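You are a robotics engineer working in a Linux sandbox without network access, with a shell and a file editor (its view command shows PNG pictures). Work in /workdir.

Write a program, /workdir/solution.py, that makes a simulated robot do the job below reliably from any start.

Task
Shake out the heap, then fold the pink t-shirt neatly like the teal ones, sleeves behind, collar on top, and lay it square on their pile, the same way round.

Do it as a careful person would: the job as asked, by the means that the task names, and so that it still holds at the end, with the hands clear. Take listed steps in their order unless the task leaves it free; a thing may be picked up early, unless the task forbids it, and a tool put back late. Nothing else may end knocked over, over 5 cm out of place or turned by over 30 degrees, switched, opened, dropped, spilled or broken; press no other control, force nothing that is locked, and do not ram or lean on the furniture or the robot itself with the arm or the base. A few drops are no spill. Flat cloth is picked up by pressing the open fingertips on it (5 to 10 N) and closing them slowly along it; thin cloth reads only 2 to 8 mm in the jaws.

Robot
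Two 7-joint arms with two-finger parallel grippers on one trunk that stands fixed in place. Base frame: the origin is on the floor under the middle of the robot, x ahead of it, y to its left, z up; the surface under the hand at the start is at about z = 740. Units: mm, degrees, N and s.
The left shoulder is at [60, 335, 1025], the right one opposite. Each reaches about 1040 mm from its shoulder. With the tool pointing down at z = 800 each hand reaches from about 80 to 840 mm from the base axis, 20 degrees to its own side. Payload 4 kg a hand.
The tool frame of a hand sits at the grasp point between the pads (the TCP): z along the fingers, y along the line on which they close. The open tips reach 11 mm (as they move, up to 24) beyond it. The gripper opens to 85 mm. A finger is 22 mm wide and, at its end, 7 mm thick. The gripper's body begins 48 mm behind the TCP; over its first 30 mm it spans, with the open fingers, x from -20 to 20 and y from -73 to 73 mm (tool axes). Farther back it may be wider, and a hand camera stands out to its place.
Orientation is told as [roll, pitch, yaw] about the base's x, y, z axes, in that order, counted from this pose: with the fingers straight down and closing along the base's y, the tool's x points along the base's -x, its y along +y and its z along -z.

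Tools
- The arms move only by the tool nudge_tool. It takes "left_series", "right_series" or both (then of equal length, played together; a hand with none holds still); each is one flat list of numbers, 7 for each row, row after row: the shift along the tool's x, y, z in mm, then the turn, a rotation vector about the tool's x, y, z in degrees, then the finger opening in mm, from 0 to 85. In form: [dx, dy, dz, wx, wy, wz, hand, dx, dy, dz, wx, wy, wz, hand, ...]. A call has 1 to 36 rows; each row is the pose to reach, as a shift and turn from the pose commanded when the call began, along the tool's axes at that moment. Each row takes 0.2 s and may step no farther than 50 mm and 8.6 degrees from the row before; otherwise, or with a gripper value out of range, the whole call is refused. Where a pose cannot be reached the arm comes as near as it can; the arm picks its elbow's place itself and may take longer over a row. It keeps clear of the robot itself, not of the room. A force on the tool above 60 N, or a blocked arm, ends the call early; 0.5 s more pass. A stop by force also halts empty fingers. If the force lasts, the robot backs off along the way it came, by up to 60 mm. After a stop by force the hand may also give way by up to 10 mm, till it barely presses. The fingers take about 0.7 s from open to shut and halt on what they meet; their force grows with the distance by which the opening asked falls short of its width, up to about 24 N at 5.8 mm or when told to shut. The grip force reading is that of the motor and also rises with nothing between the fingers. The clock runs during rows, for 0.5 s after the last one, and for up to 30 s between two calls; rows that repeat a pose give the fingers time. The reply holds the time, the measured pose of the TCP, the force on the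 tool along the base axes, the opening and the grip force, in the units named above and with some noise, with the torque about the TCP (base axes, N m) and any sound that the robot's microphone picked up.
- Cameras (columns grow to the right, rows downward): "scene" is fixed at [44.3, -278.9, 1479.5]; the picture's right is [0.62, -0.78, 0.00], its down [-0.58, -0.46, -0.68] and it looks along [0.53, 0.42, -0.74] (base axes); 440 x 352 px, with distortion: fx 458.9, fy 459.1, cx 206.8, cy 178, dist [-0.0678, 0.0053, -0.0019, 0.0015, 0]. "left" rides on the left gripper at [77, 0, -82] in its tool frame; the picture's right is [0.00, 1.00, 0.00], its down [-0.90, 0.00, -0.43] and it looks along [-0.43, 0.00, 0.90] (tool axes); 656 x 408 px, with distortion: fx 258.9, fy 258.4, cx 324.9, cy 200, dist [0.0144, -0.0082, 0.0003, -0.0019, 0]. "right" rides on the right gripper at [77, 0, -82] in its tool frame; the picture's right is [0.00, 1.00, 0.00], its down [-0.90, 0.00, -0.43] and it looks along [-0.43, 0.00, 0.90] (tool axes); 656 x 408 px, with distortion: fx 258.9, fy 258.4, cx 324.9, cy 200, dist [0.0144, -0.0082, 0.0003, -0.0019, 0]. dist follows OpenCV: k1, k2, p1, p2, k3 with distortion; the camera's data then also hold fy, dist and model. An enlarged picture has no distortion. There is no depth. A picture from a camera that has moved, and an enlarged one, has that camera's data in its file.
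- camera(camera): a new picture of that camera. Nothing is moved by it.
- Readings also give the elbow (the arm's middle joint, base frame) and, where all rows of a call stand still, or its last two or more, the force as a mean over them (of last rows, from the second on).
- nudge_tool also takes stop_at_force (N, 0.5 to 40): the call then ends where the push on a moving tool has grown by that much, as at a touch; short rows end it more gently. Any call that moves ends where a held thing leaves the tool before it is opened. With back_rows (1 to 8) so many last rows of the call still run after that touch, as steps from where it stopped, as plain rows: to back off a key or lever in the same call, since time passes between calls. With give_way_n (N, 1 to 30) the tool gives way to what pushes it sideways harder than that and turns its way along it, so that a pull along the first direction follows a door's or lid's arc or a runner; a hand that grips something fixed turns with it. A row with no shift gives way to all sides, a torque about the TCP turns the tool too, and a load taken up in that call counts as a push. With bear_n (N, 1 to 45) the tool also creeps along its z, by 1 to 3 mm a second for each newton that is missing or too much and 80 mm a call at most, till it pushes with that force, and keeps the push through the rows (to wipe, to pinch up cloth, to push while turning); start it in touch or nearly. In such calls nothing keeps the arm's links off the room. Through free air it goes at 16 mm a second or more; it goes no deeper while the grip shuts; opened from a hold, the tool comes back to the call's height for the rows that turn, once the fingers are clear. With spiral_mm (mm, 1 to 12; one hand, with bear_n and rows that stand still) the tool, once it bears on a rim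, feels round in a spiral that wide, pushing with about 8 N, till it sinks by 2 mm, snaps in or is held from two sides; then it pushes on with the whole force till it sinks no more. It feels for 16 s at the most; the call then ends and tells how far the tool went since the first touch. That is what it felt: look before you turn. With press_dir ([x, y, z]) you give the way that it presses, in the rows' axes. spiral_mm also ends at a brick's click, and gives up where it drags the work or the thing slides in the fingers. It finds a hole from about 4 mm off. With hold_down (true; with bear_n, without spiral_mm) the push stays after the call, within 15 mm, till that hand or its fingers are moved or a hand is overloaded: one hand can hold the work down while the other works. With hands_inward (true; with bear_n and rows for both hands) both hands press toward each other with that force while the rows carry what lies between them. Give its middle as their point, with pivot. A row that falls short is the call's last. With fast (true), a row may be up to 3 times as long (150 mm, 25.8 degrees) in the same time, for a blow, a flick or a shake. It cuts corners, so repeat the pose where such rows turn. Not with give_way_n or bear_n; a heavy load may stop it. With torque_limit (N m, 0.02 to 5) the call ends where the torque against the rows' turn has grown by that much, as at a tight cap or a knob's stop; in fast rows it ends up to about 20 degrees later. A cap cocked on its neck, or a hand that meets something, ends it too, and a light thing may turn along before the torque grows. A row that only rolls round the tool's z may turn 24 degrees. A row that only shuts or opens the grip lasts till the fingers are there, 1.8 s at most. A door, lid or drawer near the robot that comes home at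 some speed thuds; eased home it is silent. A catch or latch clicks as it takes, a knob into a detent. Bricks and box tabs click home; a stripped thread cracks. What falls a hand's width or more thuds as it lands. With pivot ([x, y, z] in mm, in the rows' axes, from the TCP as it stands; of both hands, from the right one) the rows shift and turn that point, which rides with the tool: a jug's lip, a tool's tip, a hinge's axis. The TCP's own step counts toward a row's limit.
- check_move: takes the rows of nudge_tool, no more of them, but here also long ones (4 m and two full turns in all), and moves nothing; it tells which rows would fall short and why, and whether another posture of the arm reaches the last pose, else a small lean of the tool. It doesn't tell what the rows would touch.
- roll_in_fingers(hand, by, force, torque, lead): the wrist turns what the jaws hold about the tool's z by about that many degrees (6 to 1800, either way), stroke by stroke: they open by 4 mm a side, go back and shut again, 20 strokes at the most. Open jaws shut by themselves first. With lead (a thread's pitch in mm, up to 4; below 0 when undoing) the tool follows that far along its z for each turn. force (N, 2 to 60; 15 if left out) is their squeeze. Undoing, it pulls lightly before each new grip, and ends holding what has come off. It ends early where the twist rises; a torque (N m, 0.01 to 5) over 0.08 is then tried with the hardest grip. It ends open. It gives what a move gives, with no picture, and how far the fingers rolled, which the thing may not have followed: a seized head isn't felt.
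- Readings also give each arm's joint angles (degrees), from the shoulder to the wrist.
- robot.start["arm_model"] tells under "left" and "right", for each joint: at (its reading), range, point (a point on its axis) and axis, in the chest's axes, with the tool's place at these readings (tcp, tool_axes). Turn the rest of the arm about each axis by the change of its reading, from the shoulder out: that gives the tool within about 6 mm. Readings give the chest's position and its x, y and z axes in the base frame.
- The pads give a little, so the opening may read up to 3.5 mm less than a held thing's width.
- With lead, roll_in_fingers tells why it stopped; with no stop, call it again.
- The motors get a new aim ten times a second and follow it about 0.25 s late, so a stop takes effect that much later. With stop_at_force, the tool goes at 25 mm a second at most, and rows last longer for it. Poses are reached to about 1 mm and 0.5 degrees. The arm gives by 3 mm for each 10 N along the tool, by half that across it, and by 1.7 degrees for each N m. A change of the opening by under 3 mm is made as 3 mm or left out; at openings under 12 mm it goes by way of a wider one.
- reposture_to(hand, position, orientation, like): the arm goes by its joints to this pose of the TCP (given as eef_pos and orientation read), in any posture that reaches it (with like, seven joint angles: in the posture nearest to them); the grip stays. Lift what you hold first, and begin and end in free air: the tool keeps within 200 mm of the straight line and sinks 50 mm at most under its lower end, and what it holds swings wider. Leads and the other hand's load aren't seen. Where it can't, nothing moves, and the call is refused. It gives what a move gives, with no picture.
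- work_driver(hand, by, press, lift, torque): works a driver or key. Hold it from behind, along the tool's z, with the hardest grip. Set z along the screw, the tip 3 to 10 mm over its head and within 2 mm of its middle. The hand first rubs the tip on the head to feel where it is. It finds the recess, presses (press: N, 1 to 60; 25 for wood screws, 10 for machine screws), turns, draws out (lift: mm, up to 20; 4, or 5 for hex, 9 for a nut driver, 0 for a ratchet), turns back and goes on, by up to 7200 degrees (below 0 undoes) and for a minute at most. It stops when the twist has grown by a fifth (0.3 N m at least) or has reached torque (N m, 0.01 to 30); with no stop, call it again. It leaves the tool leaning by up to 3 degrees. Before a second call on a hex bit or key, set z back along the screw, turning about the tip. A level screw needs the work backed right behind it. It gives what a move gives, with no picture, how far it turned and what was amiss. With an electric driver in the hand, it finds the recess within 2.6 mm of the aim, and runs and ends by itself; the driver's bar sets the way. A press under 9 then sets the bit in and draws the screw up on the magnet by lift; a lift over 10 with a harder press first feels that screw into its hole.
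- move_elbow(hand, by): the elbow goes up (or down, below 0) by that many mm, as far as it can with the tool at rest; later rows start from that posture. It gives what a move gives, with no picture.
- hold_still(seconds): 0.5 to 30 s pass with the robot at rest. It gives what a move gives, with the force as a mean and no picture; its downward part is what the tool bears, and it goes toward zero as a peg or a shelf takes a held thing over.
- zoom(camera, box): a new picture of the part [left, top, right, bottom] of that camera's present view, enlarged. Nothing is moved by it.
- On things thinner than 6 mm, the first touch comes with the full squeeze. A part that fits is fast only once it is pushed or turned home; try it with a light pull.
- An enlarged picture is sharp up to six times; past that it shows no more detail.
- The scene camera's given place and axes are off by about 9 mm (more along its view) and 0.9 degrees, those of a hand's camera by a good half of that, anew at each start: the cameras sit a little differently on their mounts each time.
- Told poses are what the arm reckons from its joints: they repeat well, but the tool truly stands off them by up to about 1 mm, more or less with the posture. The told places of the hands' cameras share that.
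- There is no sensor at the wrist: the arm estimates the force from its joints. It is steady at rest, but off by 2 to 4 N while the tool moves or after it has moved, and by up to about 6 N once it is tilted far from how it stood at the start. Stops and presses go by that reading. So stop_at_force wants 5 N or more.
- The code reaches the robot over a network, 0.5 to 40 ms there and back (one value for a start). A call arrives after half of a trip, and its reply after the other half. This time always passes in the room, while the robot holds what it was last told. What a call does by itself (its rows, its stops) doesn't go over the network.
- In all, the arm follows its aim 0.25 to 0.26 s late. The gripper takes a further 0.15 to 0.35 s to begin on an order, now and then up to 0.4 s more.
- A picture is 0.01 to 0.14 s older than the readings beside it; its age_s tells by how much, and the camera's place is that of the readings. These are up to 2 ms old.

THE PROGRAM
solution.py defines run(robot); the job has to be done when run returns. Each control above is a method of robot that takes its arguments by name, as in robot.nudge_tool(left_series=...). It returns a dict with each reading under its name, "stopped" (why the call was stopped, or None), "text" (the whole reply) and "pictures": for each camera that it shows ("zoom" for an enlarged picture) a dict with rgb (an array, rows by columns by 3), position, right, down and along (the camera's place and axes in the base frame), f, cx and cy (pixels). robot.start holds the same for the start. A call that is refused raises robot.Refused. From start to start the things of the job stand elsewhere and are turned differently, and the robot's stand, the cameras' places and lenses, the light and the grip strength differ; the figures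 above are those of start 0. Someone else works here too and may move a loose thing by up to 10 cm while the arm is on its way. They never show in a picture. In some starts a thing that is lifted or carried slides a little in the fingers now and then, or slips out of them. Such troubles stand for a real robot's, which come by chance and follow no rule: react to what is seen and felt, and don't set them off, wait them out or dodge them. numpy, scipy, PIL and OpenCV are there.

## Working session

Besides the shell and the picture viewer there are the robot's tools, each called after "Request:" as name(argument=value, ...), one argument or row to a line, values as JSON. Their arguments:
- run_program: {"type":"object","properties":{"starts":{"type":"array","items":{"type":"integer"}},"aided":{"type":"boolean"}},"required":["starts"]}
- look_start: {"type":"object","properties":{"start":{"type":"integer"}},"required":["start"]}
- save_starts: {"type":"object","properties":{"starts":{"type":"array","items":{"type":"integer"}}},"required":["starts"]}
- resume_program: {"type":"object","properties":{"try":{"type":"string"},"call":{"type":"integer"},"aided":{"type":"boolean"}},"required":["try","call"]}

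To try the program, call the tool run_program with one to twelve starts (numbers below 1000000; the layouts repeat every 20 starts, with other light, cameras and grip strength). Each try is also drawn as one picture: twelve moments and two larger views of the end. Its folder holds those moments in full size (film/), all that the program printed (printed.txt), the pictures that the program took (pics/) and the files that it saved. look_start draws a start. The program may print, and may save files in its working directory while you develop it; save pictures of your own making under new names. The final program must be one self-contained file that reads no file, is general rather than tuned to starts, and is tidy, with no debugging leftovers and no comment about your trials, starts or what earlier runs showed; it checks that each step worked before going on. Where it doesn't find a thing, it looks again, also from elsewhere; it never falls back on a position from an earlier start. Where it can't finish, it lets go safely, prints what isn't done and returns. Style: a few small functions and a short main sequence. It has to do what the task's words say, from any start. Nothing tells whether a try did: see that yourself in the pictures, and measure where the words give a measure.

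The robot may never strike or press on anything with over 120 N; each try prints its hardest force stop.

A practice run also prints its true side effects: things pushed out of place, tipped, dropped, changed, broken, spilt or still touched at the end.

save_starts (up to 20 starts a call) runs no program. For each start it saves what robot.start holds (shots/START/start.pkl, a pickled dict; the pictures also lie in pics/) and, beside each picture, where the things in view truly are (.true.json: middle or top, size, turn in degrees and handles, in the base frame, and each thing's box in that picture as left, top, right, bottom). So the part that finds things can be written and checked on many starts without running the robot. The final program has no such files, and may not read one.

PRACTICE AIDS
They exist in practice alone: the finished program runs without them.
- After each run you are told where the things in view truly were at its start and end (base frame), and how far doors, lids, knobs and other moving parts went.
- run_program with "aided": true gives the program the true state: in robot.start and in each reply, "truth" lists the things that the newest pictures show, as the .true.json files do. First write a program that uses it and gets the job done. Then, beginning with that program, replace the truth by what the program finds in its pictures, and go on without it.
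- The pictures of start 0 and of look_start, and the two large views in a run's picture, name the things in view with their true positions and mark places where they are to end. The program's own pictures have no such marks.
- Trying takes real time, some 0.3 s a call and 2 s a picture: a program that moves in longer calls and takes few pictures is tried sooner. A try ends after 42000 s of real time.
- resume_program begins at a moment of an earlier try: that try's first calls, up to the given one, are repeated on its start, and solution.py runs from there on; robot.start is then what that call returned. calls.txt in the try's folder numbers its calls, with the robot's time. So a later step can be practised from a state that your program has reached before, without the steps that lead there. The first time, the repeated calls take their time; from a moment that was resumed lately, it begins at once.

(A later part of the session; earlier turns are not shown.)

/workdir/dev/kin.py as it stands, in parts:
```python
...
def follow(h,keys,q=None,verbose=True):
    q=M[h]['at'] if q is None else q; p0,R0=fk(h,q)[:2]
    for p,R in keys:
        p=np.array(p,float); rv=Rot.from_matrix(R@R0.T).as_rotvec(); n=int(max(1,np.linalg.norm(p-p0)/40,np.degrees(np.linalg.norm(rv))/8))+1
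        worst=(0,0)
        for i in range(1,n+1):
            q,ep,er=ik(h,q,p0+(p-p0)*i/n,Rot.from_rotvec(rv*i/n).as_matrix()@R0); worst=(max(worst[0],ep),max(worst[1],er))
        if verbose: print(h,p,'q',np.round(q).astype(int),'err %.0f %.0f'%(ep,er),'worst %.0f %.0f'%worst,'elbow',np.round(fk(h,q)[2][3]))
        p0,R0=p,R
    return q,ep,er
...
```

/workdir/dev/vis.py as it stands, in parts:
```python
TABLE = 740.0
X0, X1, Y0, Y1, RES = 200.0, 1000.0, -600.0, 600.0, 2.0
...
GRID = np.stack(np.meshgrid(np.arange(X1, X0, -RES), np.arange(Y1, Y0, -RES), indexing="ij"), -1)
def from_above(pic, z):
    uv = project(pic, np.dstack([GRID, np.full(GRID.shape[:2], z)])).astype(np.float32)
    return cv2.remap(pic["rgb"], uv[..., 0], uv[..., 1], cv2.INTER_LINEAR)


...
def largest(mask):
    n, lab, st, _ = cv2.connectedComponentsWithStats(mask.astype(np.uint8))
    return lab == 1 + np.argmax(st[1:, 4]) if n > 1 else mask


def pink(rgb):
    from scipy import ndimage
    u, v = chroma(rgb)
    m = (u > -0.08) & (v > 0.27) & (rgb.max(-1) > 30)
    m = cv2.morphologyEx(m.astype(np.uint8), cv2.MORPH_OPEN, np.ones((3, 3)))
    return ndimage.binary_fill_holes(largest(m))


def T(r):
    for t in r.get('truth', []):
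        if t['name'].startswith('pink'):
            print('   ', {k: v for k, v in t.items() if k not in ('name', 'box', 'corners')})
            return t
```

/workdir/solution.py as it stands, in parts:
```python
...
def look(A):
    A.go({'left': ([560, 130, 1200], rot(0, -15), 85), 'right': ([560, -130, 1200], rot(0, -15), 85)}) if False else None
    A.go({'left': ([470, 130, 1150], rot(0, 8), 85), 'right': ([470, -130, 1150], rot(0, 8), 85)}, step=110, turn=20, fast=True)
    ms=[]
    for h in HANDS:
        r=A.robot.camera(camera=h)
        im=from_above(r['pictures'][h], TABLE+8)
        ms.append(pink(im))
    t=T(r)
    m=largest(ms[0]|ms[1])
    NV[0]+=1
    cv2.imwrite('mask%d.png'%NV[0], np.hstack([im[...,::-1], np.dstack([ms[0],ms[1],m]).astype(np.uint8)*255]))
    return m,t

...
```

Request:
run_program(
  starts=[0,1,4],
  aided=true,
)

```text
start 0: the program ran to its end; ended at 67 s after 31 calls; force stops 0; side effects: none; picture: runs/004_start0/film.png
truly, at the start (base frame, mm): pink t-shirt middle [443.0, 0.0, 768.0], its own corners (two of the hem, then the upper outer ends) [[466.0, -62.0, 742.0], [518.0, 13.0, 742.0], [522.0, 54.0, 741.0], [403.0, -85.0, 741.0]], the middle of its top edge [401.0, 92.0, 742.0], 20% lying open; folded teal t-shirt middle [403.0, 333.0, 779.0], turned -85.0 degrees; folded teal t-shirt middle [415.0, 340.0, 758.0], turned -87.0 degrees; ironing pad middle [408.0, 338.0, 744.0], turned -86.0 degrees; washing tub middle [635.0, -333.0, 780.0], turned 172.0 degrees
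truly, at the end (base frame, mm): pink t-shirt middle [797.0, -22.0, 765.0], its own corners (two of the hem, then the upper outer ends) [[785.0, 25.0, 742.0], [739.0, -18.0, 742.0], [827.0, -96.0, 741.0], [847.0, 2.0, 741.0]], the middle of its top edge [883.0, -100.0, 744.0], 22% lying open; washing tub middle [648.0, -318.0, 780.0], turned 175.0 degrees
 60.3, [1.3, 0.7, -1.0])
  call 4 rows real 2.3 clock 27.7 stopped None ('l', [682.8, 22.3, 1432.8], 66.3, [1.0, 1.0, -2.8]) ('r', [454.4, -317.7, 1113.0], 85.3, [-1.2, -0.3, -1.5])
  return _methods._mean(a, axis=axis, dtype=dtype,
  ret = ret.dtype.type(ret / rcount)
    {'centre': [797.0, -22.0, 765.0], 'top_z': 817.0, 'own_corners': [[785.0, 25.0, 742.0], [739.0, -18.0, 742.0], [827.0, -96.0, 741.0], [847.0, 2.0, 741.0]], 'lies_open': 0.22, 'neck': [883.0, -100.0, 744.0]}
tip [939.95104895 -21.13986014] [1. 0.]
  call 7 rows real 2.1 clock 31.0 stopped None ('l', [722.7, 271.2, 1397.4], 85.3, [-0.7, 1.7, -2.0])
  call 5 rows real 2.3 clock 34.1 stopped None ('r', [752.6, -252.6, 991.8], 57.2, [-0.2, -1.1, -0.6])
  call 4 rows real 1.1 clock 35.7 stopped None ('r', [759.5, -252.3, 856.0], 49.9, [-1.0, -1.7, 1.0])
  call 8 rows real 2.2 clock 38.6 stopped None ('r', [760.4, -252.5, 845.7], 0.0, [1.1, -0.6, 0.7])
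  call 8 rows real 1.4 clock 40.2 stopped None ('r', [760.1, -251.9, 974.7], 0.0, [0.1, 0.4, 0.3])
  call 7 rows real 12.8 clock 57.1 stopped None ('r', [759.8, -251.8, 974.7], 0.0, [0.2, -2.9, -0.7])
    {'centre': [797.0, -22.0, 765.0], 'top_z': 817.0, 'own_corners': [[785.0, 25.0, 742.0], [739.0, -18.0, 742.0], [827.0, -96.0, 741.0], [847.0, 2.0, 741.0]], 'lies_open': 0.22, 'neck': [883.0, -100.0, 744.0]}
    {'centre': [797.0, -22.0, 765.0], 'top_z': 817.0, 'own_corners': [[785.0, 25.0, 742.0], [739.0, -18.0, 742.0], [827.0, -96.0, 741.0], [847.0, 2.0, 741.0]], 'lies_open': 0.22, 'neck': [883.0, -100.0, 744.0]}
  call 17 rows real 3.4 clock 60.5 stopped None ('r', [782.5, -251.6, 817.9], 0.0, [0.1, -2.0, 0.0])
  call 4 rows real 1.8 clock 62.6 stopped None ('r', [781.1, -252.3, 840.3], 60.1, [0.8, -0.5, -1.0])
  call 4 rows real 1.7 clock 64.9 stopped None ('l', [712.4, 210.1, 1405.7], 85.3, [-0.1, 0.5, -1.7]) ('r', [781.2, -253.8, 842.0], 66.0, [0.9, 0.0, -1.7])
    {'centre': [797.0, -22.0, 765.0], 'top_z': 817.0, 'own_corners': [[785.0, 25.0, 742.0], [739.0, -18.0, 742.0], [827.0, -96.0, 741.0], [847.0, 2.0, 741.0]], 'lies_open': 0.22, 'neck': [883.0, -100.0, 744.0]}
0.6143147945404053
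0.5946166515350342

start 1: the program ran to its end; ended at 62 s after 31 calls; force stops 0; side effects: none; picture: runs/004_start1/film.png
truly, at the start (base frame, mm): pink t-shirt middle [440.0, -101.0, 768.0], its own corners (two of the hem, then the upper outer ends) [[450.0, -165.0, 742.0], [517.0, -103.0, 742.0], [530.0, -64.0, 741.0], [384.0, -175.0, 741.0]], the middle of its top edge [418.0, -1.0, 742.0], 21% lying open; folded teal t-shirt middle [417.0, 257.0, 779.0], turned -84.0 degrees; folded teal t-shirt middle [429.0, 265.0, 758.0], turned -87.0 degrees; ironing pad middle [421.0, 262.0, 744.0], turned -86.0 degrees; washing tub middle [674.0, -431.0, 780.0], turned 176.0 degrees
truly, at the end (base frame, mm): pink t-shirt middle [815.0, -14.0, 768.0], its own corners (two of the hem, then the upper outer ends) [[809.0, 51.0, 742.0], [745.0, -6.0, 741.0], [852.0, -62.0, 741.0], [835.0, 2.0, 741.0]], the middle of its top edge [905.0, -32.0, 746.0], 20% lying open; washing tub middle [674.0, -431.0, 780.0], turned 176.0 degrees
 -317.9, 1112.5], 85.1, [-0.6, -0.1, -1.8]) ('l', [688.0, 24.8, 1428.2], 66.0, [-0.8, -1.7, -5.8])
  return _methods._mean(a, axis=axis, dtype=dtype,
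  ret = ret.dtype.type(ret / rcount)
    {'centre': [815.0, -14.0, 768.0], 'top_z': 822.0, 'own_corners': [[809.0, 51.0, 742.0], [745.0, -6.0, 741.0], [852.0, -62.0, 741.0], [835.0, 2.0, 741.0]], 'lies_open': 0.2, 'neck': [905.0, -32.0, 746.0]}
tip [838.35714286  83.89285714] [1. 0.]
  call 7 rows real 1.1 clock 29.3 stopped stopped in row 5 (right hand): the arm was blocked; the commanded pose is now the measured one ('r', [448.2, -437.0, 1088.6], 85.1, [-0.5, 1.3, -0.6])
  call 5 rows real 1.5 clock 31.5 stopped None ('l', [689.2, 24.6, 1428.8], 78.1, [-1.0, -2.8, -4.5])
  call 4 rows real 1.9 clock 33.9 stopped None ('l', [736.6, 24.1, 1398.4], 49.9, [-0.3, -2.0, -3.8])
  call 8 rows real 2.0 clock 36.4 stopped None ('l', [751.7, 24.2, 1388.6], 0.0, [-1.7, -1.7, -5.7])
  call 5 rows real 0.5 clock 37.1 stopped None ('l', [751.9, 24.4, 1387.8], 0.0, [-1.0, -2.2, -4.5])
  call 7 rows real 11.9 clock 52.8 stopped None ('l', [751.6, 24.5, 1388.7], 0.0, [-0.8, -1.8, -3.9])
    {'centre': [815.0, -14.0, 768.0], 'top_z': 822.0, 'own_corners': [[809.0, 51.0, 742.0], [745.0, -6.0, 741.0], [852.0, -62.0, 741.0], [835.0, 2.0, 741.0]], 'lies_open': 0.2, 'neck': [905.0, -32.0, 746.0]}
    {'centre': [815.0, -14.0, 768.0], 'top_z': 822.0, 'own_corners': [[809.0, 51.0, 742.0], [745.0, -6.0, 741.0], [852.0, -62.0, 741.0], [835.0, 2.0, 741.0]], 'lies_open': 0.2, 'neck': [905.0, -32.0, 746.0]}
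  call 17 rows real 2.0 clock 55.2 stopped None ('l', [760.5, 25.5, 1382.8], 0.0, [-0.4, -1.4, -4.2])
  call 4 rows real 1.5 clock 57.2 stopped None ('l', [672.8, 26.9, 1432.7], 60.5, [0.3, -3.1, -4.8])
  call 4 rows real 1.6 clock 59.7 stopped None ('r', [454.2, -359.9, 1103.7], 85.1, [-0.1, -2.0, 1.2]) ('l', [660.4, 39.1, 1456.9], 66.4, [-1.9, -1.9, -4.6])
    {'centre': [815.0, -14.0, 768.0], 'top_z': 822.0, 'own_corners': [[809.0, 51.0, 742.0], [745.0, -6.0, 741.0], [852.0, -62.0, 741.0], [835.0, 2.0, 741.0]], 'lies_open': 0.2, 'neck': [905.0, -32.0, 746.0]}
0.6839640140533447
0.6577448844909668

start 4: the program ran to its end; ended at 57 s after 31 calls; force stops 0; side effects: none; picture: runs/004_start4/film.png
truly, at the start (base frame, mm): pink t-shirt middle [430.0, -37.0, 768.0], its own corners (two of the hem, then the upper outer ends) [[365.0, -27.0, 742.0], [405.0, -110.0, 742.0], [438.0, -133.0, 741.0], [375.0, 39.0, 741.0]], the middle of its top edge [531.0, -45.0, 742.0], 20% lying open; washing tub middle [634.0, -388.0, 780.0], turned -172.0 degrees; folded teal t-shirt middle [416.0, 388.0, 779.0], turned -95.0 degrees; folded teal t-shirt middle [425.0, 386.0, 758.0], turned -98.0 degrees; ironing pad middle [421.0, 392.0, 744.0], turned -96.0 degrees
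truly, at the end (base frame, mm): pink t-shirt middle [812.0, -23.0, 767.0], its own corners (two of the hem, then the upper outer ends) [[802.0, 71.0, 742.0], [791.0, -21.0, 742.0], [869.0, -67.0, 751.0], [861.0, 24.0, 741.0]], the middle of its top edge [901.0, -107.0, 743.0], 22% lying open; folded teal t-shirt middle [416.0, 388.0, 779.0], turned -95.0 degrees; folded teal t-shirt middle [425.0, 386.0, 758.0], turned -98.0 degrees; ironing pad middle [421.0, 392.0, 744.0], turned -96.0 degrees; napkin middle [643.0, 731.0, 769.0], its own corners [[746.0, 797.0, 749.0], [686.0, 702.0, 749.0], [660.0, 652.0, 778.0], [546.0, 850.0, 749.0]], 29% lying open
, [2.2, -0.4, 0.7])
  call 4 rows real 1.3 clock 28.1 stopped None ('l', [454.5, 316.9, 1111.8], 85.2, [1.6, -0.6, 1.1]) ('r', [687.4, -28.6, 1431.6], 66.4, [2.3, -1.2, -0.1])
  return _methods._mean(a, axis=axis, dtype=dtype,
  ret = ret.dtype.type(ret / rcount)
    {'centre': [812.0, -23.0, 767.0], 'top_z': 830.0, 'own_corners': [[802.0, 71.0, 742.0], [791.0, -21.0, 742.0], [869.0, -67.0, 751.0], [861.0, 24.0, 741.0]], 'lies_open': 0.22, 'neck': [901.0, -107.0, 743.0]}
tip [ 927.91928251 -145.55156951] [1. 0.]
  call 7 rows real 1.4 clock 30.1 stopped None ('l', [440.7, 567.3, 1060.5], 85.2, [1.1, -2.0, 0.1])
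  call 5 rows real 0.9 clock 31.4 stopped None ('r', [689.7, -28.7, 1432.1], 78.4, [2.2, -1.3, 0.6])
  call 4 rows real 0.8 clock 32.3 stopped None ('r', [737.3, -30.3, 1402.1], 50.8, [1.0, -1.5, -0.7])
  call 8 rows real 2.9 clock 35.6 stopped None ('r', [754.6, -30.2, 1390.8], 0.0, [1.0, -1.3, -0.6])
  call 5 rows real 0.7 clock 36.3 stopped None ('r', [755.4, -29.6, 1390.1], 0.0, [1.8, -1.2, -0.6])
  call 7 rows real 12.2 clock 50.9 stopped None ('r', [755.0, -30.3, 1390.7], 0.0, [1.2, -0.5, -0.4])
    {'centre': [812.0, -23.0, 767.0], 'top_z': 830.0, 'own_corners': [[802.0, 71.0, 742.0], [791.0, -21.0, 742.0], [869.0, -67.0, 751.0], [861.0, 24.0, 741.0]], 'lies_open': 0.22, 'neck': [901.0, -107.0, 743.0]}
    {'centre': [812.0, -23.0, 767.0], 'top_z': 830.0, 'own_corners': [[802.0, 71.0, 742.0], [791.0, -21.0, 742.0], [869.0, -67.0, 751.0], [861.0, 24.0, 741.0]], 'lies_open': 0.22, 'neck': [901.0, -107.0, 743.0]}
  call 17 rows real 0.8 clock 51.6 stopped None ('r', [763.4, -30.1, 1385.2], 0.0, [1.3, -2.9, -1.1])
  call 4 rows real 1.4 clock 53.8 stopped None ('r', [677.5, -32.0, 1433.6], 60.8, [2.5, -1.8, -0.2])
  call 4 rows real 0.9 clock 55.2 stopped None ('l', [443.9, 504.6, 1072.9], 85.2, [2.3, -1.1, 1.4]) ('r', [660.9, -46.7, 1461.8], 66.8, [1.5, -1.3, 0.0])
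    {'centre': [812.0, -23.0, 767.0], 'top_z': 830.0, 'own_corners': [[802.0, 71.0, 742.0], [791.0, -21.0, 742.0], [869.0, -67.0, 751.0], [861.0, 24.0, 741.0]], 'lies_open': 0.22, 'neck': [901.0, -107.0, 743.0]}
0.6732401847839355
0.7527379989624023
```

```bash
cd /workdir; ls -ld --time-style=full-iso runs/004*/* | cut -c24-; head -22 runs/004_start0/printed.txt | cut -c1-250; head -22 runs/004_start4/printed.txt | cut -c1-250
```

```text
t     596 1970-01-01 00:00:00.000000000 +0000 runs/004_start0/calls.txt
t    4096 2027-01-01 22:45:20.734046298 +0000 runs/004_start0/film
t 1168593 1970-01-01 00:00:00.000000000 +0000 runs/004_start0/film.png
t  297676 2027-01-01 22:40:59.126033792 +0000 runs/004_start0/mask1.png
t  235960 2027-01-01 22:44:36.202044169 +0000 runs/004_start0/mask2.png
t   76236 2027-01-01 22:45:06.650884350 +0000 runs/004_start0/mask3.png
t    4096 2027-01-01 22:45:06.610545590 +0000 runs/004_start0/pics
t    4126 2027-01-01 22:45:07.861287424 +0000 runs/004_start0/printed.txt
t    7487 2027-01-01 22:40:56.661009217 +0000 runs/004_start0/solution.py
t     596 1970-01-01 00:00:00.000000000 +0000 runs/004_start1/calls.txt
t    4096 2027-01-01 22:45:12.362045898 +0000 runs/004_start1/film
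t 1086273 1970-01-01 00:00:00.000000000 +0000 runs/004_start1/film.png
t  276340 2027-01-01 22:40:59.982033833 +0000 runs/004_start1/mask1.png
t  219422 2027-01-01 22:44:38.970044302 +0000 runs/004_start1/mask2.png
t  202360 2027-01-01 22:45:04.739215571 +0000 runs/004_start1/mask3.png
t    4096 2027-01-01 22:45:04.699662352 +0000 runs/004_start1/pics
t    4222 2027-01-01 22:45:06.084791166 +0000 runs/004_start1/printed.txt
t    7487 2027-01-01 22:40:57.409788302 +0000 runs/004_start1/solution.py
t     596 1970-01-01 00:00:00.000000000 +0000 runs/004_start4/calls.txt
t    4096 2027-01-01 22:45:29.658046725 +0000 runs/004_start4/film
t  910678 1970-01-01 00:00:00.000000000 +0000 runs/004_start4/film.png
t  240793 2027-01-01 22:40:58.482033761 +0000 runs/004_start4/mask1.png
t    2999 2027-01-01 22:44:58.683528528 +0000 runs/004_start4/mask2.png
t    3145 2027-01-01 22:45:22.283734245 +0000 runs/004_start4/mask3.png
t    4096 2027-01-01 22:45:22.242153863 +0000 runs/004_start4/pics
t    4142 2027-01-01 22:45:23.707997347 +0000 runs/004_start4/printed.txt
t    7487 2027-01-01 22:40:56.016444666 +0000 runs/004_start4/solution.py
  call 1 rows real 0.9 clock 1.1 stopped None ('l', [469.7, 129.7, 1150.4], 85.3, [0.8, -0.7, -0.5]) ('r', [470.1, -130.3, 1150.1], 85.3, [0.4, -1.5, -0.5])
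    {'centre': [443.0, 0.0, 768.0], 'top_z': 813.0, 'own_corners': [[466.0, -62.0, 742.0], [518.0, 13.0, 742.0], [522.0, 54.0, 741.0], [403.0, -85.0, 741.0]], 'lies_open': 0.2, 'neck': [401.0, 92.0, 742.0]}
tip [408.28571429 106.5015873 ] [-0.30525708  0.95226998]
  call 7 rows real 1.6 clock 3.2 stopped None ('r', [449.6, -379.9, 1100.3], 85.3, [2.3, 0.5, 1.0])
  call 6 rows real 1.5 clock 5.2 stopped None ('l', [408.5, 106.9, 900.0], 50.4, [0.4, 0.9, 0.2])
  call 4 rows real 6.5 clock 6.6 stopped None ('l', [408.3, 106.2, 765.0], 50.4, [0.7, 0.1, -0.2])
  call 8 rows real 61.8 clock 11.3 stopped None ('l', [408.1, 105.9, 765.8], 4.4, [-0.3, 0.1, 7.1])
  call 11 rows real 45.4 clock 14.1 stopped None ('l', [619.7, -5.6, 1396.7], 3.9, [0.0, 1.6, -4.0])
  call 7 rows real 42.7 clock 17.9 stopped None ('l', [619.9, -4.9, 1396.8], 3.9, [1.8, 3.6, -3.6])
    {'centre': [603.0, -1.0, 1188.0], 'top_z': 1406.0, 'own_corners': [[606.0, 28.0, 966.0], [568.0, -7.0, 1001.0], [650.0, -51.0, 1210.0], [659.0, -3.0, 1128.0]], 'lies_open': 0.12, 'neck': [631.0, -4.0, 1381.0]}
    {'centre': [603.0, -1.0, 1188.0], 'top_z': 1406.0, 'own_corners': [[607.0, 27.0, 966.0], [568.0, -7.0, 1001.0], [650.0, -51.0, 1210.0], [660.0, -3.0, 1128.0]], 'lies_open': 0.12, 'neck': [631.0, -4.0, 1381.0]}
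  call 17 rows real 34.4 clock 21.7 stopped None ('l', [798.8, -2.5, 1332.4], 3.9, [-1.4, 3.2, -2.0])
  call 4 rows real 18.8 clock 24.7 stopped None ('l', [712.5, -3.2, 1379.7], 60.3, [1.3, 0.7, -1.0])
  call 4 rows real 2.3 clock 27.7 stopped None ('l', [682.8, 22.3, 1432.8], 66.3, [1.0, 1.0, -2.8]) ('r', [454.4, -317.7, 1113.0], 85.3, [-1.2, -0.3, -1.5])
numpy/_core/fromnumeric.py:3860: RuntimeWarning: Mean of empty slice.
  return _methods._mean(a, axis=axis, dtype=dtype,
numpy/_core/_methods.py:144: RuntimeWarning: invalid value encountered in divide
  ret = ret.dtype.type(ret / rcount)
    {'centre': [797.0, -22.0, 765.0], 'top_z': 817.0, 'own_corners': [[785.0, 25.0, 742.0], [739.0, -18.0, 742.0], [827.0, -96.0, 741.0], [847.0, 2.0, 741.0]], 'lies_open': 0.22, 'neck': [883.0, -100.0, 744.0]}
tip [939.95104895 -21.13986014] [1. 0.]
  call 7 rows real 2.1 clock 31.0 stopped None ('l', [722.7, 271.2, 1397.4], 85.3, [-0.7, 1.7, -2.0])
  call 5 rows real 2.3 clock 34.1 stopped None ('r', [752.6, -252.6, 991.8], 57.2, [-0.2, -1.1, -0.6])
  call 2 rows real 0.8 clock 1.0 stopped None ('l', [470.1, 129.9, 1149.5], 85.2, [-2.3, -1.0, -0.7]) ('r', [469.2, -130.7, 1150.0], 85.2, [1.0, -0.7, 0.8])
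    {'centre': [430.0, -37.0, 768.0], 'top_z': 813.0, 'own_corners': [[365.0, -27.0, 742.0], [405.0, -110.0, 742.0], [438.0, -133.0, 741.0], [375.0, 39.0, 741.0]], 'lies_open': 0.2, 'neck': [531.0, -45.0, 742.0]}
tip [532.79564033 -52.35422343] [ 0.97859111 -0.20581408]
  call 7 rows real 1.7 clock 3.2 stopped None ('l', [449.8, 379.3, 1099.3], 85.2, [0.8, -3.3, -0.2])
  call 3 rows real 1.1 clock 4.6 stopped None ('r', [533.0, -52.4, 899.9], 50.0, [1.0, -1.3, 1.7])
  call 4 rows real 4.5 clock 5.9 stopped None ('r', [532.8, -52.2, 765.1], 50.0, [1.6, 0.2, 0.7])
  call 8 rows real 108.2 clock 13.8 stopped None ('r', [533.3, -52.5, 765.3], 6.0, [0.8, -1.5, 6.2])
  call 8 rows real 35.9 clock 16.7 stopped None ('r', [622.2, -2.7, 1395.2], 4.8, [1.9, -1.8, 0.2])
  call 7 rows real 45.7 clock 21.1 stopped None ('r', [621.6, -3.7, 1396.2], 4.8, [1.4, -0.7, -0.3])
    {'centre': [607.0, -2.0, 1195.0], 'top_z': 1410.0, 'own_corners': [[610.0, 44.0, 968.0], [593.0, -18.0, 1002.0], [656.0, -22.0, 1216.0], [662.0, -12.0, 1139.0]], 'lies_open': 0.11, 'neck': [639.0, -2.0, 1378.0]}
    {'centre': [607.0, -2.0, 1195.0], 'top_z': 1410.0, 'own_corners': [[610.0, 44.0, 968.0], [593.0, -18.0, 1002.0], [656.0, -22.0, 1216.0], [662.0, -12.0, 1139.0]], 'lies_open': 0.1, 'neck': [639.0, -2.0, 1378.0]}
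  call 17 rows real 25.2 clock 23.8 stopped None ('r', [801.6, -3.7, 1332.7], 4.8, [1.2, -0.8, -0.6])
  call 4 rows real 14.7 clock 26.8 stopped None ('r', [715.6, -2.8, 1380.2], 60.4, [2.2, -0.4, 0.7])
  call 4 rows real 1.3 clock 28.1 stopped None ('l', [454.5, 316.9, 1111.8], 85.2, [1.6, -0.6, 1.1]) ('r', [687.4, -28.6, 1431.6], 66.4, [2.3, -1.2, -0.1])
numpy/_core/fromnumeric.py:3860: RuntimeWarning: Mean of empty slice.
  return _methods._mean(a, axis=axis, dtype=dtype,
numpy/_core/_methods.py:144: RuntimeWarning: invalid value encountered in divide
  ret = ret.dtype.type(ret / rcount)
    {'centre': [812.0, -23.0, 767.0], 'top_z': 830.0, 'own_corners': [[802.0, 71.0, 742.0], [791.0, -21.0, 742.0], [869.0, -67.0, 751.0], [861.0, 24.0, 741.0]], 'lies_open': 0.22, 'neck': [901.0, -107.0, 743.0]}
tip [ 927.91928251 -145.55156951] [1. 0.]
  call 7 rows real 1.4 clock 30.1 stopped None ('l', [440.7, 567.3, 1060.5], 85.2, [1.1, -2.0, 0.1])
  call 5 rows real 0.9 clock 31.4 stopped None ('r', [689.7, -28.7, 1432.1], 78.4, [2.2, -1.3, 0.6])
```

View /workdir/runs/004_start0/film.png

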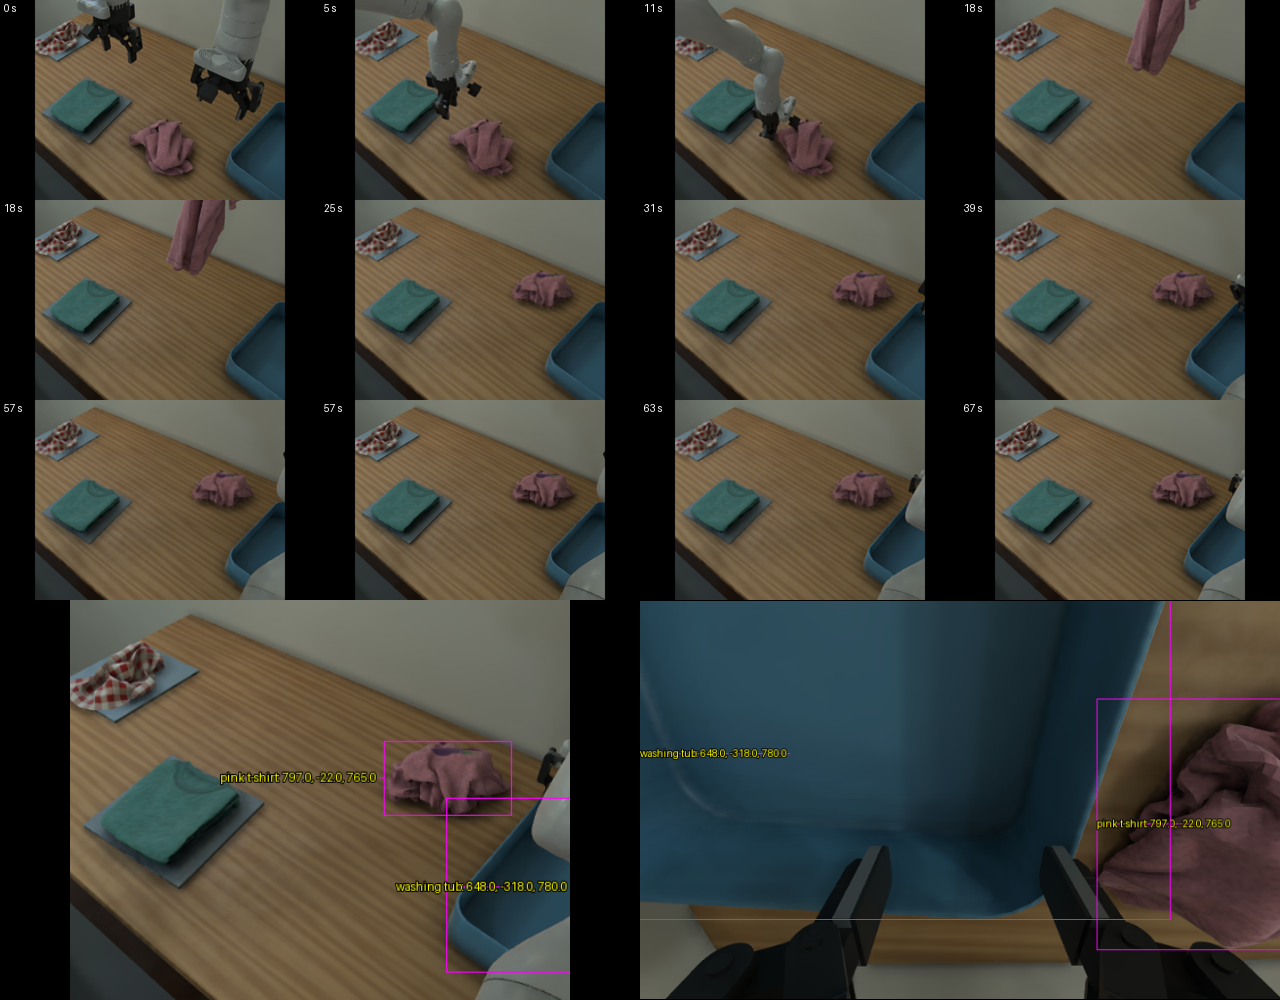

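```bash
cd /workdir; cat > dev/base.py <<'E'
import time
import numpy as np
import cv2
from scipy import ndimage
from scipy.spatial.transform import Rotation as Rot

HANDS = ("left", "right")
SIDE = {"left": 1, "right": -1}
DOWN = np.diag([-1.0, 1.0, -1.0])
UPPER_ARM, FOREARM, WRIST = 421.0, 314.0, 310.0
LOG = open("log.txt", "w")


def log(*a):
    print(*a, file=LOG, flush=True)


def rot(yaw=0.0, pitch=0.0, roll=0.0):
    return Rot.from_euler("xyz", [roll, pitch, yaw], degrees=True).as_matrix() @ DOWN


def lean(hand, p, R):
    """R, tipped away from the shoulder just enough to bring p within easy reach."""
    d = np.asarray(p, float) - [60, 335 * SIDE[hand], 1025]
    axis = np.array([d[1], -d[0], 0]) / np.hypot(d[0], d[1])
    for tilt in range(0, 90, 2):
        S = Rot.from_rotvec(axis * tilt, degrees=True).as_matrix() @ R
        w = d - WRIST * S[:, 2]
        n = np.linalg.norm(w)
        if n < 695:
            elbow = np.arccos(np.clip((n * n + FOREARM ** 2 - UPPER_ARM ** 2) / (2 * n * FOREARM), -1, 1))
            if np.degrees(np.arccos(w @ S[:, 2] / n) - elbow) < 98:
                break
    return S


class Arms:
    def __init__(self, robot):
        self.robot = robot
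        self.read = robot.start
        self.pos, self.rot, self.grip = {}, {}, {}
        for h in HANDS:
            self.pos[h], self.rot[h] = self.measured(h)
            w = self.read[h + "_gripper_width"]
            self.grip[h] = 0.0 if w < 25 else min(85.0, w)

    def measured(self, h):
        r, p, y = self.read[h + "_orientation"]
        return np.array(self.read[h + "_eef_pos"], float), rot(y, p, r)

    def play(self, paths, **opts):
        n = max(len(p) for p in paths.values())
        for i in range(0, n, 36):
            series = {}
            for h, path in paths.items():
                path = (list(path) + [path[-1]] * n)[:n][i:i + 36]
                rows = []
                for p, R, g in path:
                    rows += list(self.rot[h].T @ (np.asarray(p, float) - self.pos[h]))
                    rows += list(Rot.from_matrix(self.rot[h].T @ R).as_rotvec(degrees=True))
                    rows.append(np.clip(g, 0, 85))
                series[h + "_series"] = [float(v) for v in rows]
                self.pos[h], self.rot[h], self.grip[h] = np.array(path[-1][0], float), path[-1][1], path[-1][2]
            t0, c0 = time.time(), self.read["clock"]
            self.read = self.robot.nudge_tool(**series, **opts)
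            short = [l for l in self.read["text"].split("\n") if "reach" in l or "sound" in l or "heard" in l]
            log("  rows", n, "real %.0f" % (time.time() - t0), "dt %.1f" % (self.read["clock"] - c0), "clock", self.read["clock"], self.read["stopped"] or "", *short,
                *[(h[0], self.read[h + "_eef_pos"], self.read[h + "_gripper_width"], self.read[h + "_ft_force"]) for h in sorted(paths)])
            ok = not self.read["stopped"]
            for h in paths:
                p, R = self.measured(h)
                off = np.linalg.norm(p - self.pos[h]) > 8 or Rot.from_matrix(R.T @ self.rot[h]).magnitude() > 0.05
                if off or self.read["stopped"] or "bear_n" in opts:
                    self.pos[h], self.rot[h] = p, R
                ok &= not off
            if not ok:
                log("  NOT OK")
                return False
        return True

    def route(self, keys, step=40.0, turn=8.0):
        """keys: list of {hand: (pos, rot, grip)} with None for what stays."""
        hands = {h for k in keys for h in k}
        cur = {h: (self.pos[h], self.rot[h], self.grip[h]) for h in hands}
        paths = {h: [] for h in hands}
        for k in keys:
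            goal = {h: tuple(c if v is None else v for c, v in zip(cur[h], k.get(h, (None,) * 3))) for h in hands}
            rv = {h: Rot.from_matrix(goal[h][1] @ cur[h][1].T).as_rotvec() for h in hands}
            n = int(np.ceil(max(1, *[np.linalg.norm(goal[h][0] - np.asarray(cur[h][0])) / step for h in hands],
                                *[np.degrees(np.linalg.norm(rv[h])) / turn for h in hands])))
            for i in range(1, n + 1):
                t = i / n
                for h in hands:
                    paths[h].append(((1 - t) * np.asarray(cur[h][0], float) + t * np.asarray(goal[h][0], float),
                                     Rot.from_rotvec(rv[h] * t).as_matrix() @ cur[h][1], (1 - t) * cur[h][2] + t * goal[h][2]))
            cur = goal
        return paths

    def go(self, *keys, step=45.0, **opts):
        if step > 50:
            opts["fast"] = True
        return self.play(self.route(keys, step, min(25.0, step * 0.18)), **opts)


def at(hand, p, yaw, grip=None):
    return np.array(p, float), lean(hand, p, rot(yaw)), grip
E
cat > dev/k2.py <<'E'
import sys; sys.path.insert(0,'dev')
from kin import *
src=open('dev/base.py').read().replace('open("log.txt", "w")','None'); exec(src)
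for yaw in (-50,0,60,130):
  print('yaw',yaw)
  for p in ([300,0,765],[300,-200,765],[300,300,765],[800,0,765],[850,-100,765],[750,-200,765],[600,0,1350],[700,0,1350],[750,0,1300],[780,0,1250],[500,280,1250],[350,250,1200],[400,0,1350]):
    R=lean('left',p,rot(yaw)); q,ep,er=follow('left',[([450,200,1000],rot(yaw)),(p,R)],verbose=False)
    print(p,'tilt %.0f'%np.degrees(np.arccos(-R[2,2])),np.round(q).astype(int),'%.0f %.0f'%(ep,er))
E
python3 dev/k2.py
```

```text
yaw -50
[300, 0, 765] tilt 0 [ 19  54 -54 112  61  49 121] 0 0
[300, -200, 765] tilt 0 [ 41  66 -54  74  54  66 130] 0 0
[300, 300, 765] tilt 0 [-34  49 -60 143  81  41 136] 0 0
[800, 0, 765] tilt 24 [  6  84 -74  45  87  61 175] 6 2
[850, -100, 765] tilt 44 [ 14  84 -57  42  87  34 164] 0 0
[750, -200, 765] tilt 36 [ 23  83 -58  40  77  43 163] 0 0
[600, 0, 1350] tilt 44 [   6   40 -104   40   82   94  175] 0 0
[700, 0, 1350] tilt 54 [   2   45 -101   43   88   79  175] 7 2
[750, 0, 1300] tilt 54 [  1  48 -94  45  86  71 175] 7 2
[780, 0, 1250] tilt 52 [  1  52 -91  45  87  69 175] 9 3
[500, 280, 1250] tilt 14 [ -34   43 -121   66   63  117  175] 17 4
[350, 250, 1200] tilt 4 [ -52   31 -117   81   32  109  173] 0 0
[400, 0, 1350] tilt 30 [  1  23 -89  46  43 102 165] 0 0
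yaw 0
[300, 0, 765] tilt 0 [ 38  41 -23 113  29  31  99] 0 0
[300, -200, 765] tilt 0 [ 53  57 -25  75  26  54  96] 0 0
[300, 300, 765] tilt 0 [  1  31  -8 144  38   7 135] 0 0
[800, 0, 765] tilt 24 [ 17  72 -24  42  30  45 143] 0 0
[850, -100, 765] tilt 44 [ 23  76 -18  42  35  20 132] 0 0
[750, -200, 765] tilt 36 [ 31  75 -21  41  31  31 127] 0 0
[600, 0, 1350] tilt 44 [ 15  23 -37  40  22  76 140] 0 0
[700, 0, 1350] tilt 54 [ 14  29 -34  39  25  62 143] 0 0
[750, 0, 1300] tilt 54 [ 13  33 -32  41  27  56 144] 0 0
[780, 0, 1250] tilt 52 [ 13  38 -31  41  27  53 144] 0 0
[500, 280, 1250] tilt 14 [-18  13 -35  58   9  97 167] 0 0
[350, 250, 1200] tilt 4 [-21  -4 -33  81  -2  98 168] 0 0
[400, 0, 1350] tilt 30 [ 14  12 -45  47  14  95 129] 0 0
yaw 60
[300, 0, 765] tilt 0 [ 43  40 -16 113  21  29  47] 0 0
[300, -200, 765] tilt 0 [ 56  55 -18  75  19  52  41] 0 0
[300, 300, 765] tilt 0 [  3  31  -5 144  25   6  88] 0 0
[800, 0, 765] tilt 24 [ 19  71 -16  43  19  44  88] 0 0
[850, -100, 765] tilt 44 [ 25  76 -11  43  22  19  79] 0 0
[750, -200, 765] tilt 36 [ 33  74 -13  41  20  30  73] 0 0
[600, 0, 1350] tilt 44 [ 19  22 -25  41  15  76  83] 0 0
[700, 0, 1350] tilt 54 [ 17  27 -23  40  17  61  86] 0 0
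[750, 0, 1300] tilt 54 [ 17  32 -21  41  17  55  88] 0 0
[780, 0, 1250] tilt 52 [ 17  36 -20  41  18  52  88] 0 0
[500, 280, 1250] tilt 14 [ -8  11 -20  59   5  97 110] 0 0
[350, 250, 1200] tilt 4 [ -8  -4 -21  82  -2  98 107] 0 0
[400, 0, 1350] tilt 30 [ 21  10 -33  47   9  95  71] 0 0
yaw 130
[300, 0, 765] tilt 0 [ 48  39  -8 114  11  28 -14] 0 0
[300, -200, 765] tilt 0 [ 60  54 -10  75  10  51 -23] 0 0
[300, 300, 765] tilt 0 [  5  31  -2 144  11   5  32] 0 0
[800, 0, 765] tilt 24 [22 70 -7 43  8 43 22] 0 0
[850, -100, 765] tilt 44 [27 75 -5 43  8 18 17] 0 0
[750, -200, 765] tilt 36 [36 73 -5 42  8 29  9] 0 0
[600, 0, 1350] tilt 44 [ 25  20 -13  41   7  75  16] 0 0
[700, 0, 1350] tilt 54 [ 22  26 -11  40   7  60  20] 0 0
[750, 0, 1300] tilt 54 [ 21  31 -10  41   8  54  21] 0 0
[780, 0, 1250] tilt 52 [21 36 -9 41  8 51 22] 0 0
[500, 280, 1250] tilt 14 [ 1 10 -6 59  1 97 43] 0 0
[350, 250, 1200] tilt 4 [ 6 -4 -9 82 -1 98 36] 0 0
[400, 0, 1350] tilt 30 [ 29   9 -21  47   5  94   3] 0 0
```

```bash
cd /workdir; cat > dev/base.py <<'E'
import time
import numpy as np
import cv2
from scipy import ndimage
from scipy.spatial.transform import Rotation as Rot

HANDS = ("left", "right")
SIDE = {"left": 1, "right": -1}
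OTHER = {"left": "right", "right": "left"}
DOWN = np.diag([-1.0, 1.0, -1.0])
UPPER_ARM, FOREARM, WRIST = 421.0, 314.0, 310.0
POSE = ("x", "y", "z", "yaw", "pitch", "roll", "grip")
LOG = open("log.txt", "w")


def log(*a):
    print(*a, file=LOG, flush=True)


def rot(yaw=0.0, pitch=0.0, roll=0.0):
    return Rot.from_euler("xyz", [roll, pitch, yaw], degrees=True).as_matrix() @ DOWN


def from_shoulder(hand, p):
    return np.asarray(p[:3], float) - [60, 335 * SIDE[hand], 1025]


def in_reach(d, R):
    w = d - WRIST * R[:, 2]
    n = np.linalg.norm(w)
    elbow = np.arccos(np.clip((n * n + FOREARM ** 2 - UPPER_ARM ** 2) / (2 * n * FOREARM), -1, 1))
    return n < 708 and np.degrees(np.arccos(w @ R[:, 2] / n) - elbow) < 98


def attitude(hand, pose):
    """The tool's axes for a pose, tipped away from the shoulder as far as reach demands."""
    d, R = from_shoulder(hand, pose), rot(*pose[3:6])
    if in_reach(d, R):
        return R
    axis = np.array([d[1], -d[0], 0]) / np.hypot(d[0], d[1])
    low, high = 0.0, 80.0
    for _ in range(9):
        mid = (low + high) / 2
        low, high = (low, mid) if in_reach(d, Rot.from_rotvec(axis * mid, degrees=True).as_matrix() @ R) else (mid, high)
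    return Rot.from_rotvec(axis * high, degrees=True).as_matrix() @ R


def angle_between(A, B):
    return np.degrees(np.arccos(np.clip((np.trace(A.T @ B) - 1) / 2, -1, 1)))


class Arms:
    """Moves the hands through absolute poses (x, y, z, yaw, pitch, roll, grip)."""

    def __init__(self, robot):
        self.robot, self.read = robot, robot.start
        self.pose, self.axes = {}, {}
        for h in HANDS:
            w = self.read[h + "_gripper_width"]
            self.pose[h] = np.array([0, 0, 0, 120 * SIDE[h], 0, 0, 0.0 if w < 25 else min(85.0, w)])
            self.sync(h)

    def measured(self, h):
        roll, pitch, yaw = self.read[h + "_orientation"]
        return np.array(self.read[h + "_eef_pos"], float), rot(yaw, pitch, roll)

    def sync(self, h):
        roll, pitch, yaw = self.read[h + "_orientation"]
        self.pose[h][:3], self.axes[h] = self.measured(h)
        self.pose[h][3:6] = (yaw - self.pose[h][3] + 180) % 360 - 180 + self.pose[h][3], pitch, roll

    def route(self, keys, step):
        hands = [h for h in HANDS if any(h in k for k in keys)]
        rows = [{h: (self.pose[h], self.axes[h]) for h in hands}]
        for key in keys:
            first = {h: rows[-1][h][0] for h in hands}
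            last = {h: np.array([key.get(h, {}).get(k, v) for k, v in zip(POSE, first[h])], float) for h in hands}
            n = int(np.ceil(max(1, *[np.linalg.norm((last[h] - first[h])[:3]) / step for h in hands])))
            for n in range(n, n + 60):
                part = [{h: first[h] + (last[h] - first[h]) * (i + 1) / n for h in hands} for i in range(n)]
                part = [{h: (p, attitude(h, p)) for h, p in row.items()} for row in part]
                if max(angle_between(a[h][1], b[h][1]) for a, b in zip(rows[-1:] + part, part) for h in hands) < (24 if step > 50 else 8.4):
                    break
            rows += part
        return rows[1:]

    def go(self, *keys, step=45.0, **opts):
        """Runs through keys ({hand: {part of POSE: value}}); tells whether the hands arrived."""
        rows = self.route(keys, step)
        if step > 50:
            opts["fast"] = True
        for i in range(0, len(rows), 36):
            part, series = rows[i:i + 36], {}
            for h in part[0]:
                p0, R0 = self.pose[h][:3], self.axes[h]
                series[h + "_series"] = [float(v) for p, R in (row[h] for row in part) for v in (
                    *R0.T @ (p[:3] - p0), *Rot.from_matrix(R0.T @ R).as_rotvec(degrees=True), np.clip(p[6], 0, 85))]
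            t0, c0 = time.time(), self.read["clock"]
            self.read = self.robot.nudge_tool(**series, **opts)
            short = [l for l in self.read["text"].split("\n") if "reach" in l or "sound" in l or "hear" in l]
            log("  rows", len(part), "real %.0f" % (time.time() - t0), "dt %.1f" % (self.read["clock"] - c0), "clock", self.read["clock"], self.read["stopped"] or "", *short,
                *[(h[0], self.read[h + "_eef_pos"], self.read[h + "_gripper_width"], self.read[h + "_ft_force"]) for h in part[0]])
            arrived = not self.read["stopped"]
            for h in part[0]:
                self.pose[h], self.axes[h] = part[-1][h][0].copy(), part[-1][h][1]
                p, R = self.measured(h)
                off = np.linalg.norm(p - self.pose[h][:3]) > 10 or angle_between(R, self.axes[h]) > 3
                if off or self.read["stopped"]:
                    self.sync(h)
                elif "bear_n" in opts:
                    self.pose[h][:3] = p
                arrived &= not off
            if not arrived:
                log("  NOT ARRIVED")
                return False
        return True


def at(p, z, **more):
    return dict(x=p[0], y=p[1], z=z, **more)


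def unit(v):
    return np.asarray(v, float) / np.linalg.norm(v)


def heading(v):
    return np.degrees(np.arctan2(v[1], v[0]))
E
cat >> dev/vis.py <<'E'


FINGERS = np.array([[[236, 255], [196, 255], [90, 375], [0, 365], [0, 408], [175, 408], [240, 310]],
                    [[432, 255], [472, 255], [575, 375], [656, 365], [656, 408], [490, 408], [428, 310]]])


def seen(pic, z):
    free = np.full(pic["rgb"].shape[:2], 255, np.uint8)
    cv2.fillPoly(free, FINGERS, 0)
    free = cv2.erode(free, np.ones((15, 15), np.uint8))
    return from_above({**pic, "rgb": free}, z) > 250


NV = [0]


def look(A):
    A.go({h: at((450, 130 * SIDE[h]), 1150, yaw=0, pitch=8, roll=0, grip=85) for h in HANDS}, step=120)
    ims, ms, vs = [], [], []
    for h in HANDS:
        r = A.robot.camera(camera=h)
        pic = r['pictures'][h]
        ims.append(from_above(pic, TABLE + 6)); ms.append(pink(ims[-1])); vs.append(seen(pic, TABLE + 6))
    t = T(r)
    m = largest((ms[0] | ms[1]) & (ms[0] | ~vs[0]) & (ms[1] | ~vs[1]))
    NV[0] += 1
    im = np.where(vs[0][..., None], ims[0], ims[1]).copy()
    cv2.drawContours(im, cv2.findContours(m.astype(np.uint8), 0, 1)[0], -1, (255, 255, 255), 1)
    if t:
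        for k, p in enumerate(t['own_corners'] + [t['neck']]):
            cv2.putText(im, 'HhSsN'[k], (int((Y1 - p[1]) / RES) - 4, int((X1 - p[0]) / RES) + 4), 0, 0.45, (255, 255, 0), 1)
        cv2.putText(im, '%.2f' % t['lies_open'], (110, 30), 0, 0.5, (255, 255, 0), 1)
    cv2.imwrite('look%d.png' % NV[0], im[:, 100:500, ::-1])
    return m, t
E
sed -i "s/            print('   ', {k/            log('   ', {k/" dev/vis.py
cat > dev/t1.py <<'E'

def yaw_for(h, p, across):
    """A yaw whose jaws close across the given direction, or level ones where the hand has to lean."""
    d = from_shoulder(h, [*p, TABLE + 24])
    if not in_reach(d * [1.02, 1.02, 1], DOWN):
        return heading(d) + 180 * SIDE[h]
    return (heading(across) - 10 * SIDE[h]) % (180 * SIDE[h]) + 10 * SIDE[h]


def pinch(A, spots, w=50):
    park = {h: at((430, 360 * SIDE[h]), 1100) for h in HANDS if h not in spots}
    A.go({**park, **{h: at(p, 900, yaw=y, pitch=0, roll=0, grip=w) for h, (p, y) in spots.items()}}, {h: at(p, 840) for h, (p, y) in spots.items()}, step=120)
    A.go({h: at(p, TABLE + 22) for h, (p, y) in spots.items()})
    A.go(*[{h: dict(grip=g, z=TABLE + z) for h in spots} for g, z in ((w * .75, 22), (w * .5, 22.5), (w * .25, 23), (0, 23.5), (0, 24), (0, 24))])


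def tip(m, d, depth=30):
    P = GRID[m]; s = P @ d
    return P[s > s.max() - depth].mean(0)


def release(A, hands):
    A.go({h: dict(grip=50) for h in hands}, {h: dict(z=A.pose[h][2] + 120) for h in hands})


def hang_and_lay(A, h, yc):
    A.go({h: dict(z=900)}, {h: at((600, yc), 1340, yaw=180 * SIDE[h])}, step=110)
    A.go(*[{h: at((600 + dx, yc), 1340 + dz)} for dx, dz in ((-60, -60), (0, 0), (-60, -60), (0, 0), (-60, -60), (0, 0))], step=140)
    T(A.robot.camera(camera='scene'))
    A.go({h: at((720, yc), 1300)}, {h: at((690, yc), 1150)}, {h: at((520, yc), 930)}, {h: at((270, yc), 790)}, step=70)
    release(A, [h])


def run(robot):
    A = Arms(robot)
    rng = np.random.default_rng()
    m, t = look(A)
    P = GRID[m]; c = P.mean(0); yc = c[1] + 30
    a = rng.uniform(0, 6.28); d = np.array([np.cos(a), np.sin(a)])
    for k in range(2):
        p = tip(m, d); log('tip', p, d)
        h = 'left' if p[1] > 0 else 'right'
        pinch(A, {h: (p, yaw_for(h, p, d))})
        hang_and_lay(A, h, yc)
        m, t = look(A)
        d = np.array([1., 0])
    p, q = tip(m, d), tip(m, -d)
    log('tips', p, q)
    pinch(A, {'left': (p, yaw_for('left', p, d)), 'right': (q, yaw_for('right', q, d))})
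    w = np.linalg.norm(p - q)
    def both(c, z, a, w, **k):
        e = np.array([-np.sin(np.radians(a)), np.cos(np.radians(a))])
        return {h: at(np.array(c) + SIDE[h] * e * w / 2, z, **{n: v * SIDE[h] for n, v in k.items()}) for h in HANDS}
    c = (p + q) / 2; a0 = heading(p - q) - 90
    A.go(both(c, 900, a0, w * .9), both((500, 30), 1100, a0 / 2, w * .9), both((500, 30), 1170, 0, w, yaw=90), step=100)
    T(A.robot.camera(camera='scene'))
    A.go(both((500, 30), 1170, 0, w + 120), stop_at_force=5)
    T(A.robot.camera(camera='scene'))
    w = np.linalg.norm(A.pose['left'][:2] - A.pose['right'][:2]) - 10; log('width', w)
    A.go(*[both((500 + dx, 30), 1170 + dz, 0, w) for dx, dz in ((60, 0), (-60, 0), (60, 0), (-60, 0), (0, 0))], step=140)
    T(A.robot.camera(camera='scene'))
    A.go(both((360, 30), 1150, 0, w), both((400, 30), 1020, 0, w), both((540, 80), 880, 10, w), both((690, 130), 800, 15, w), step=60)
    release(A, HANDS)
    m, t = look(A)
E
cat dev/base.py dev/vis.py dev/t1.py > solution.py
```

```text
(no output)
```

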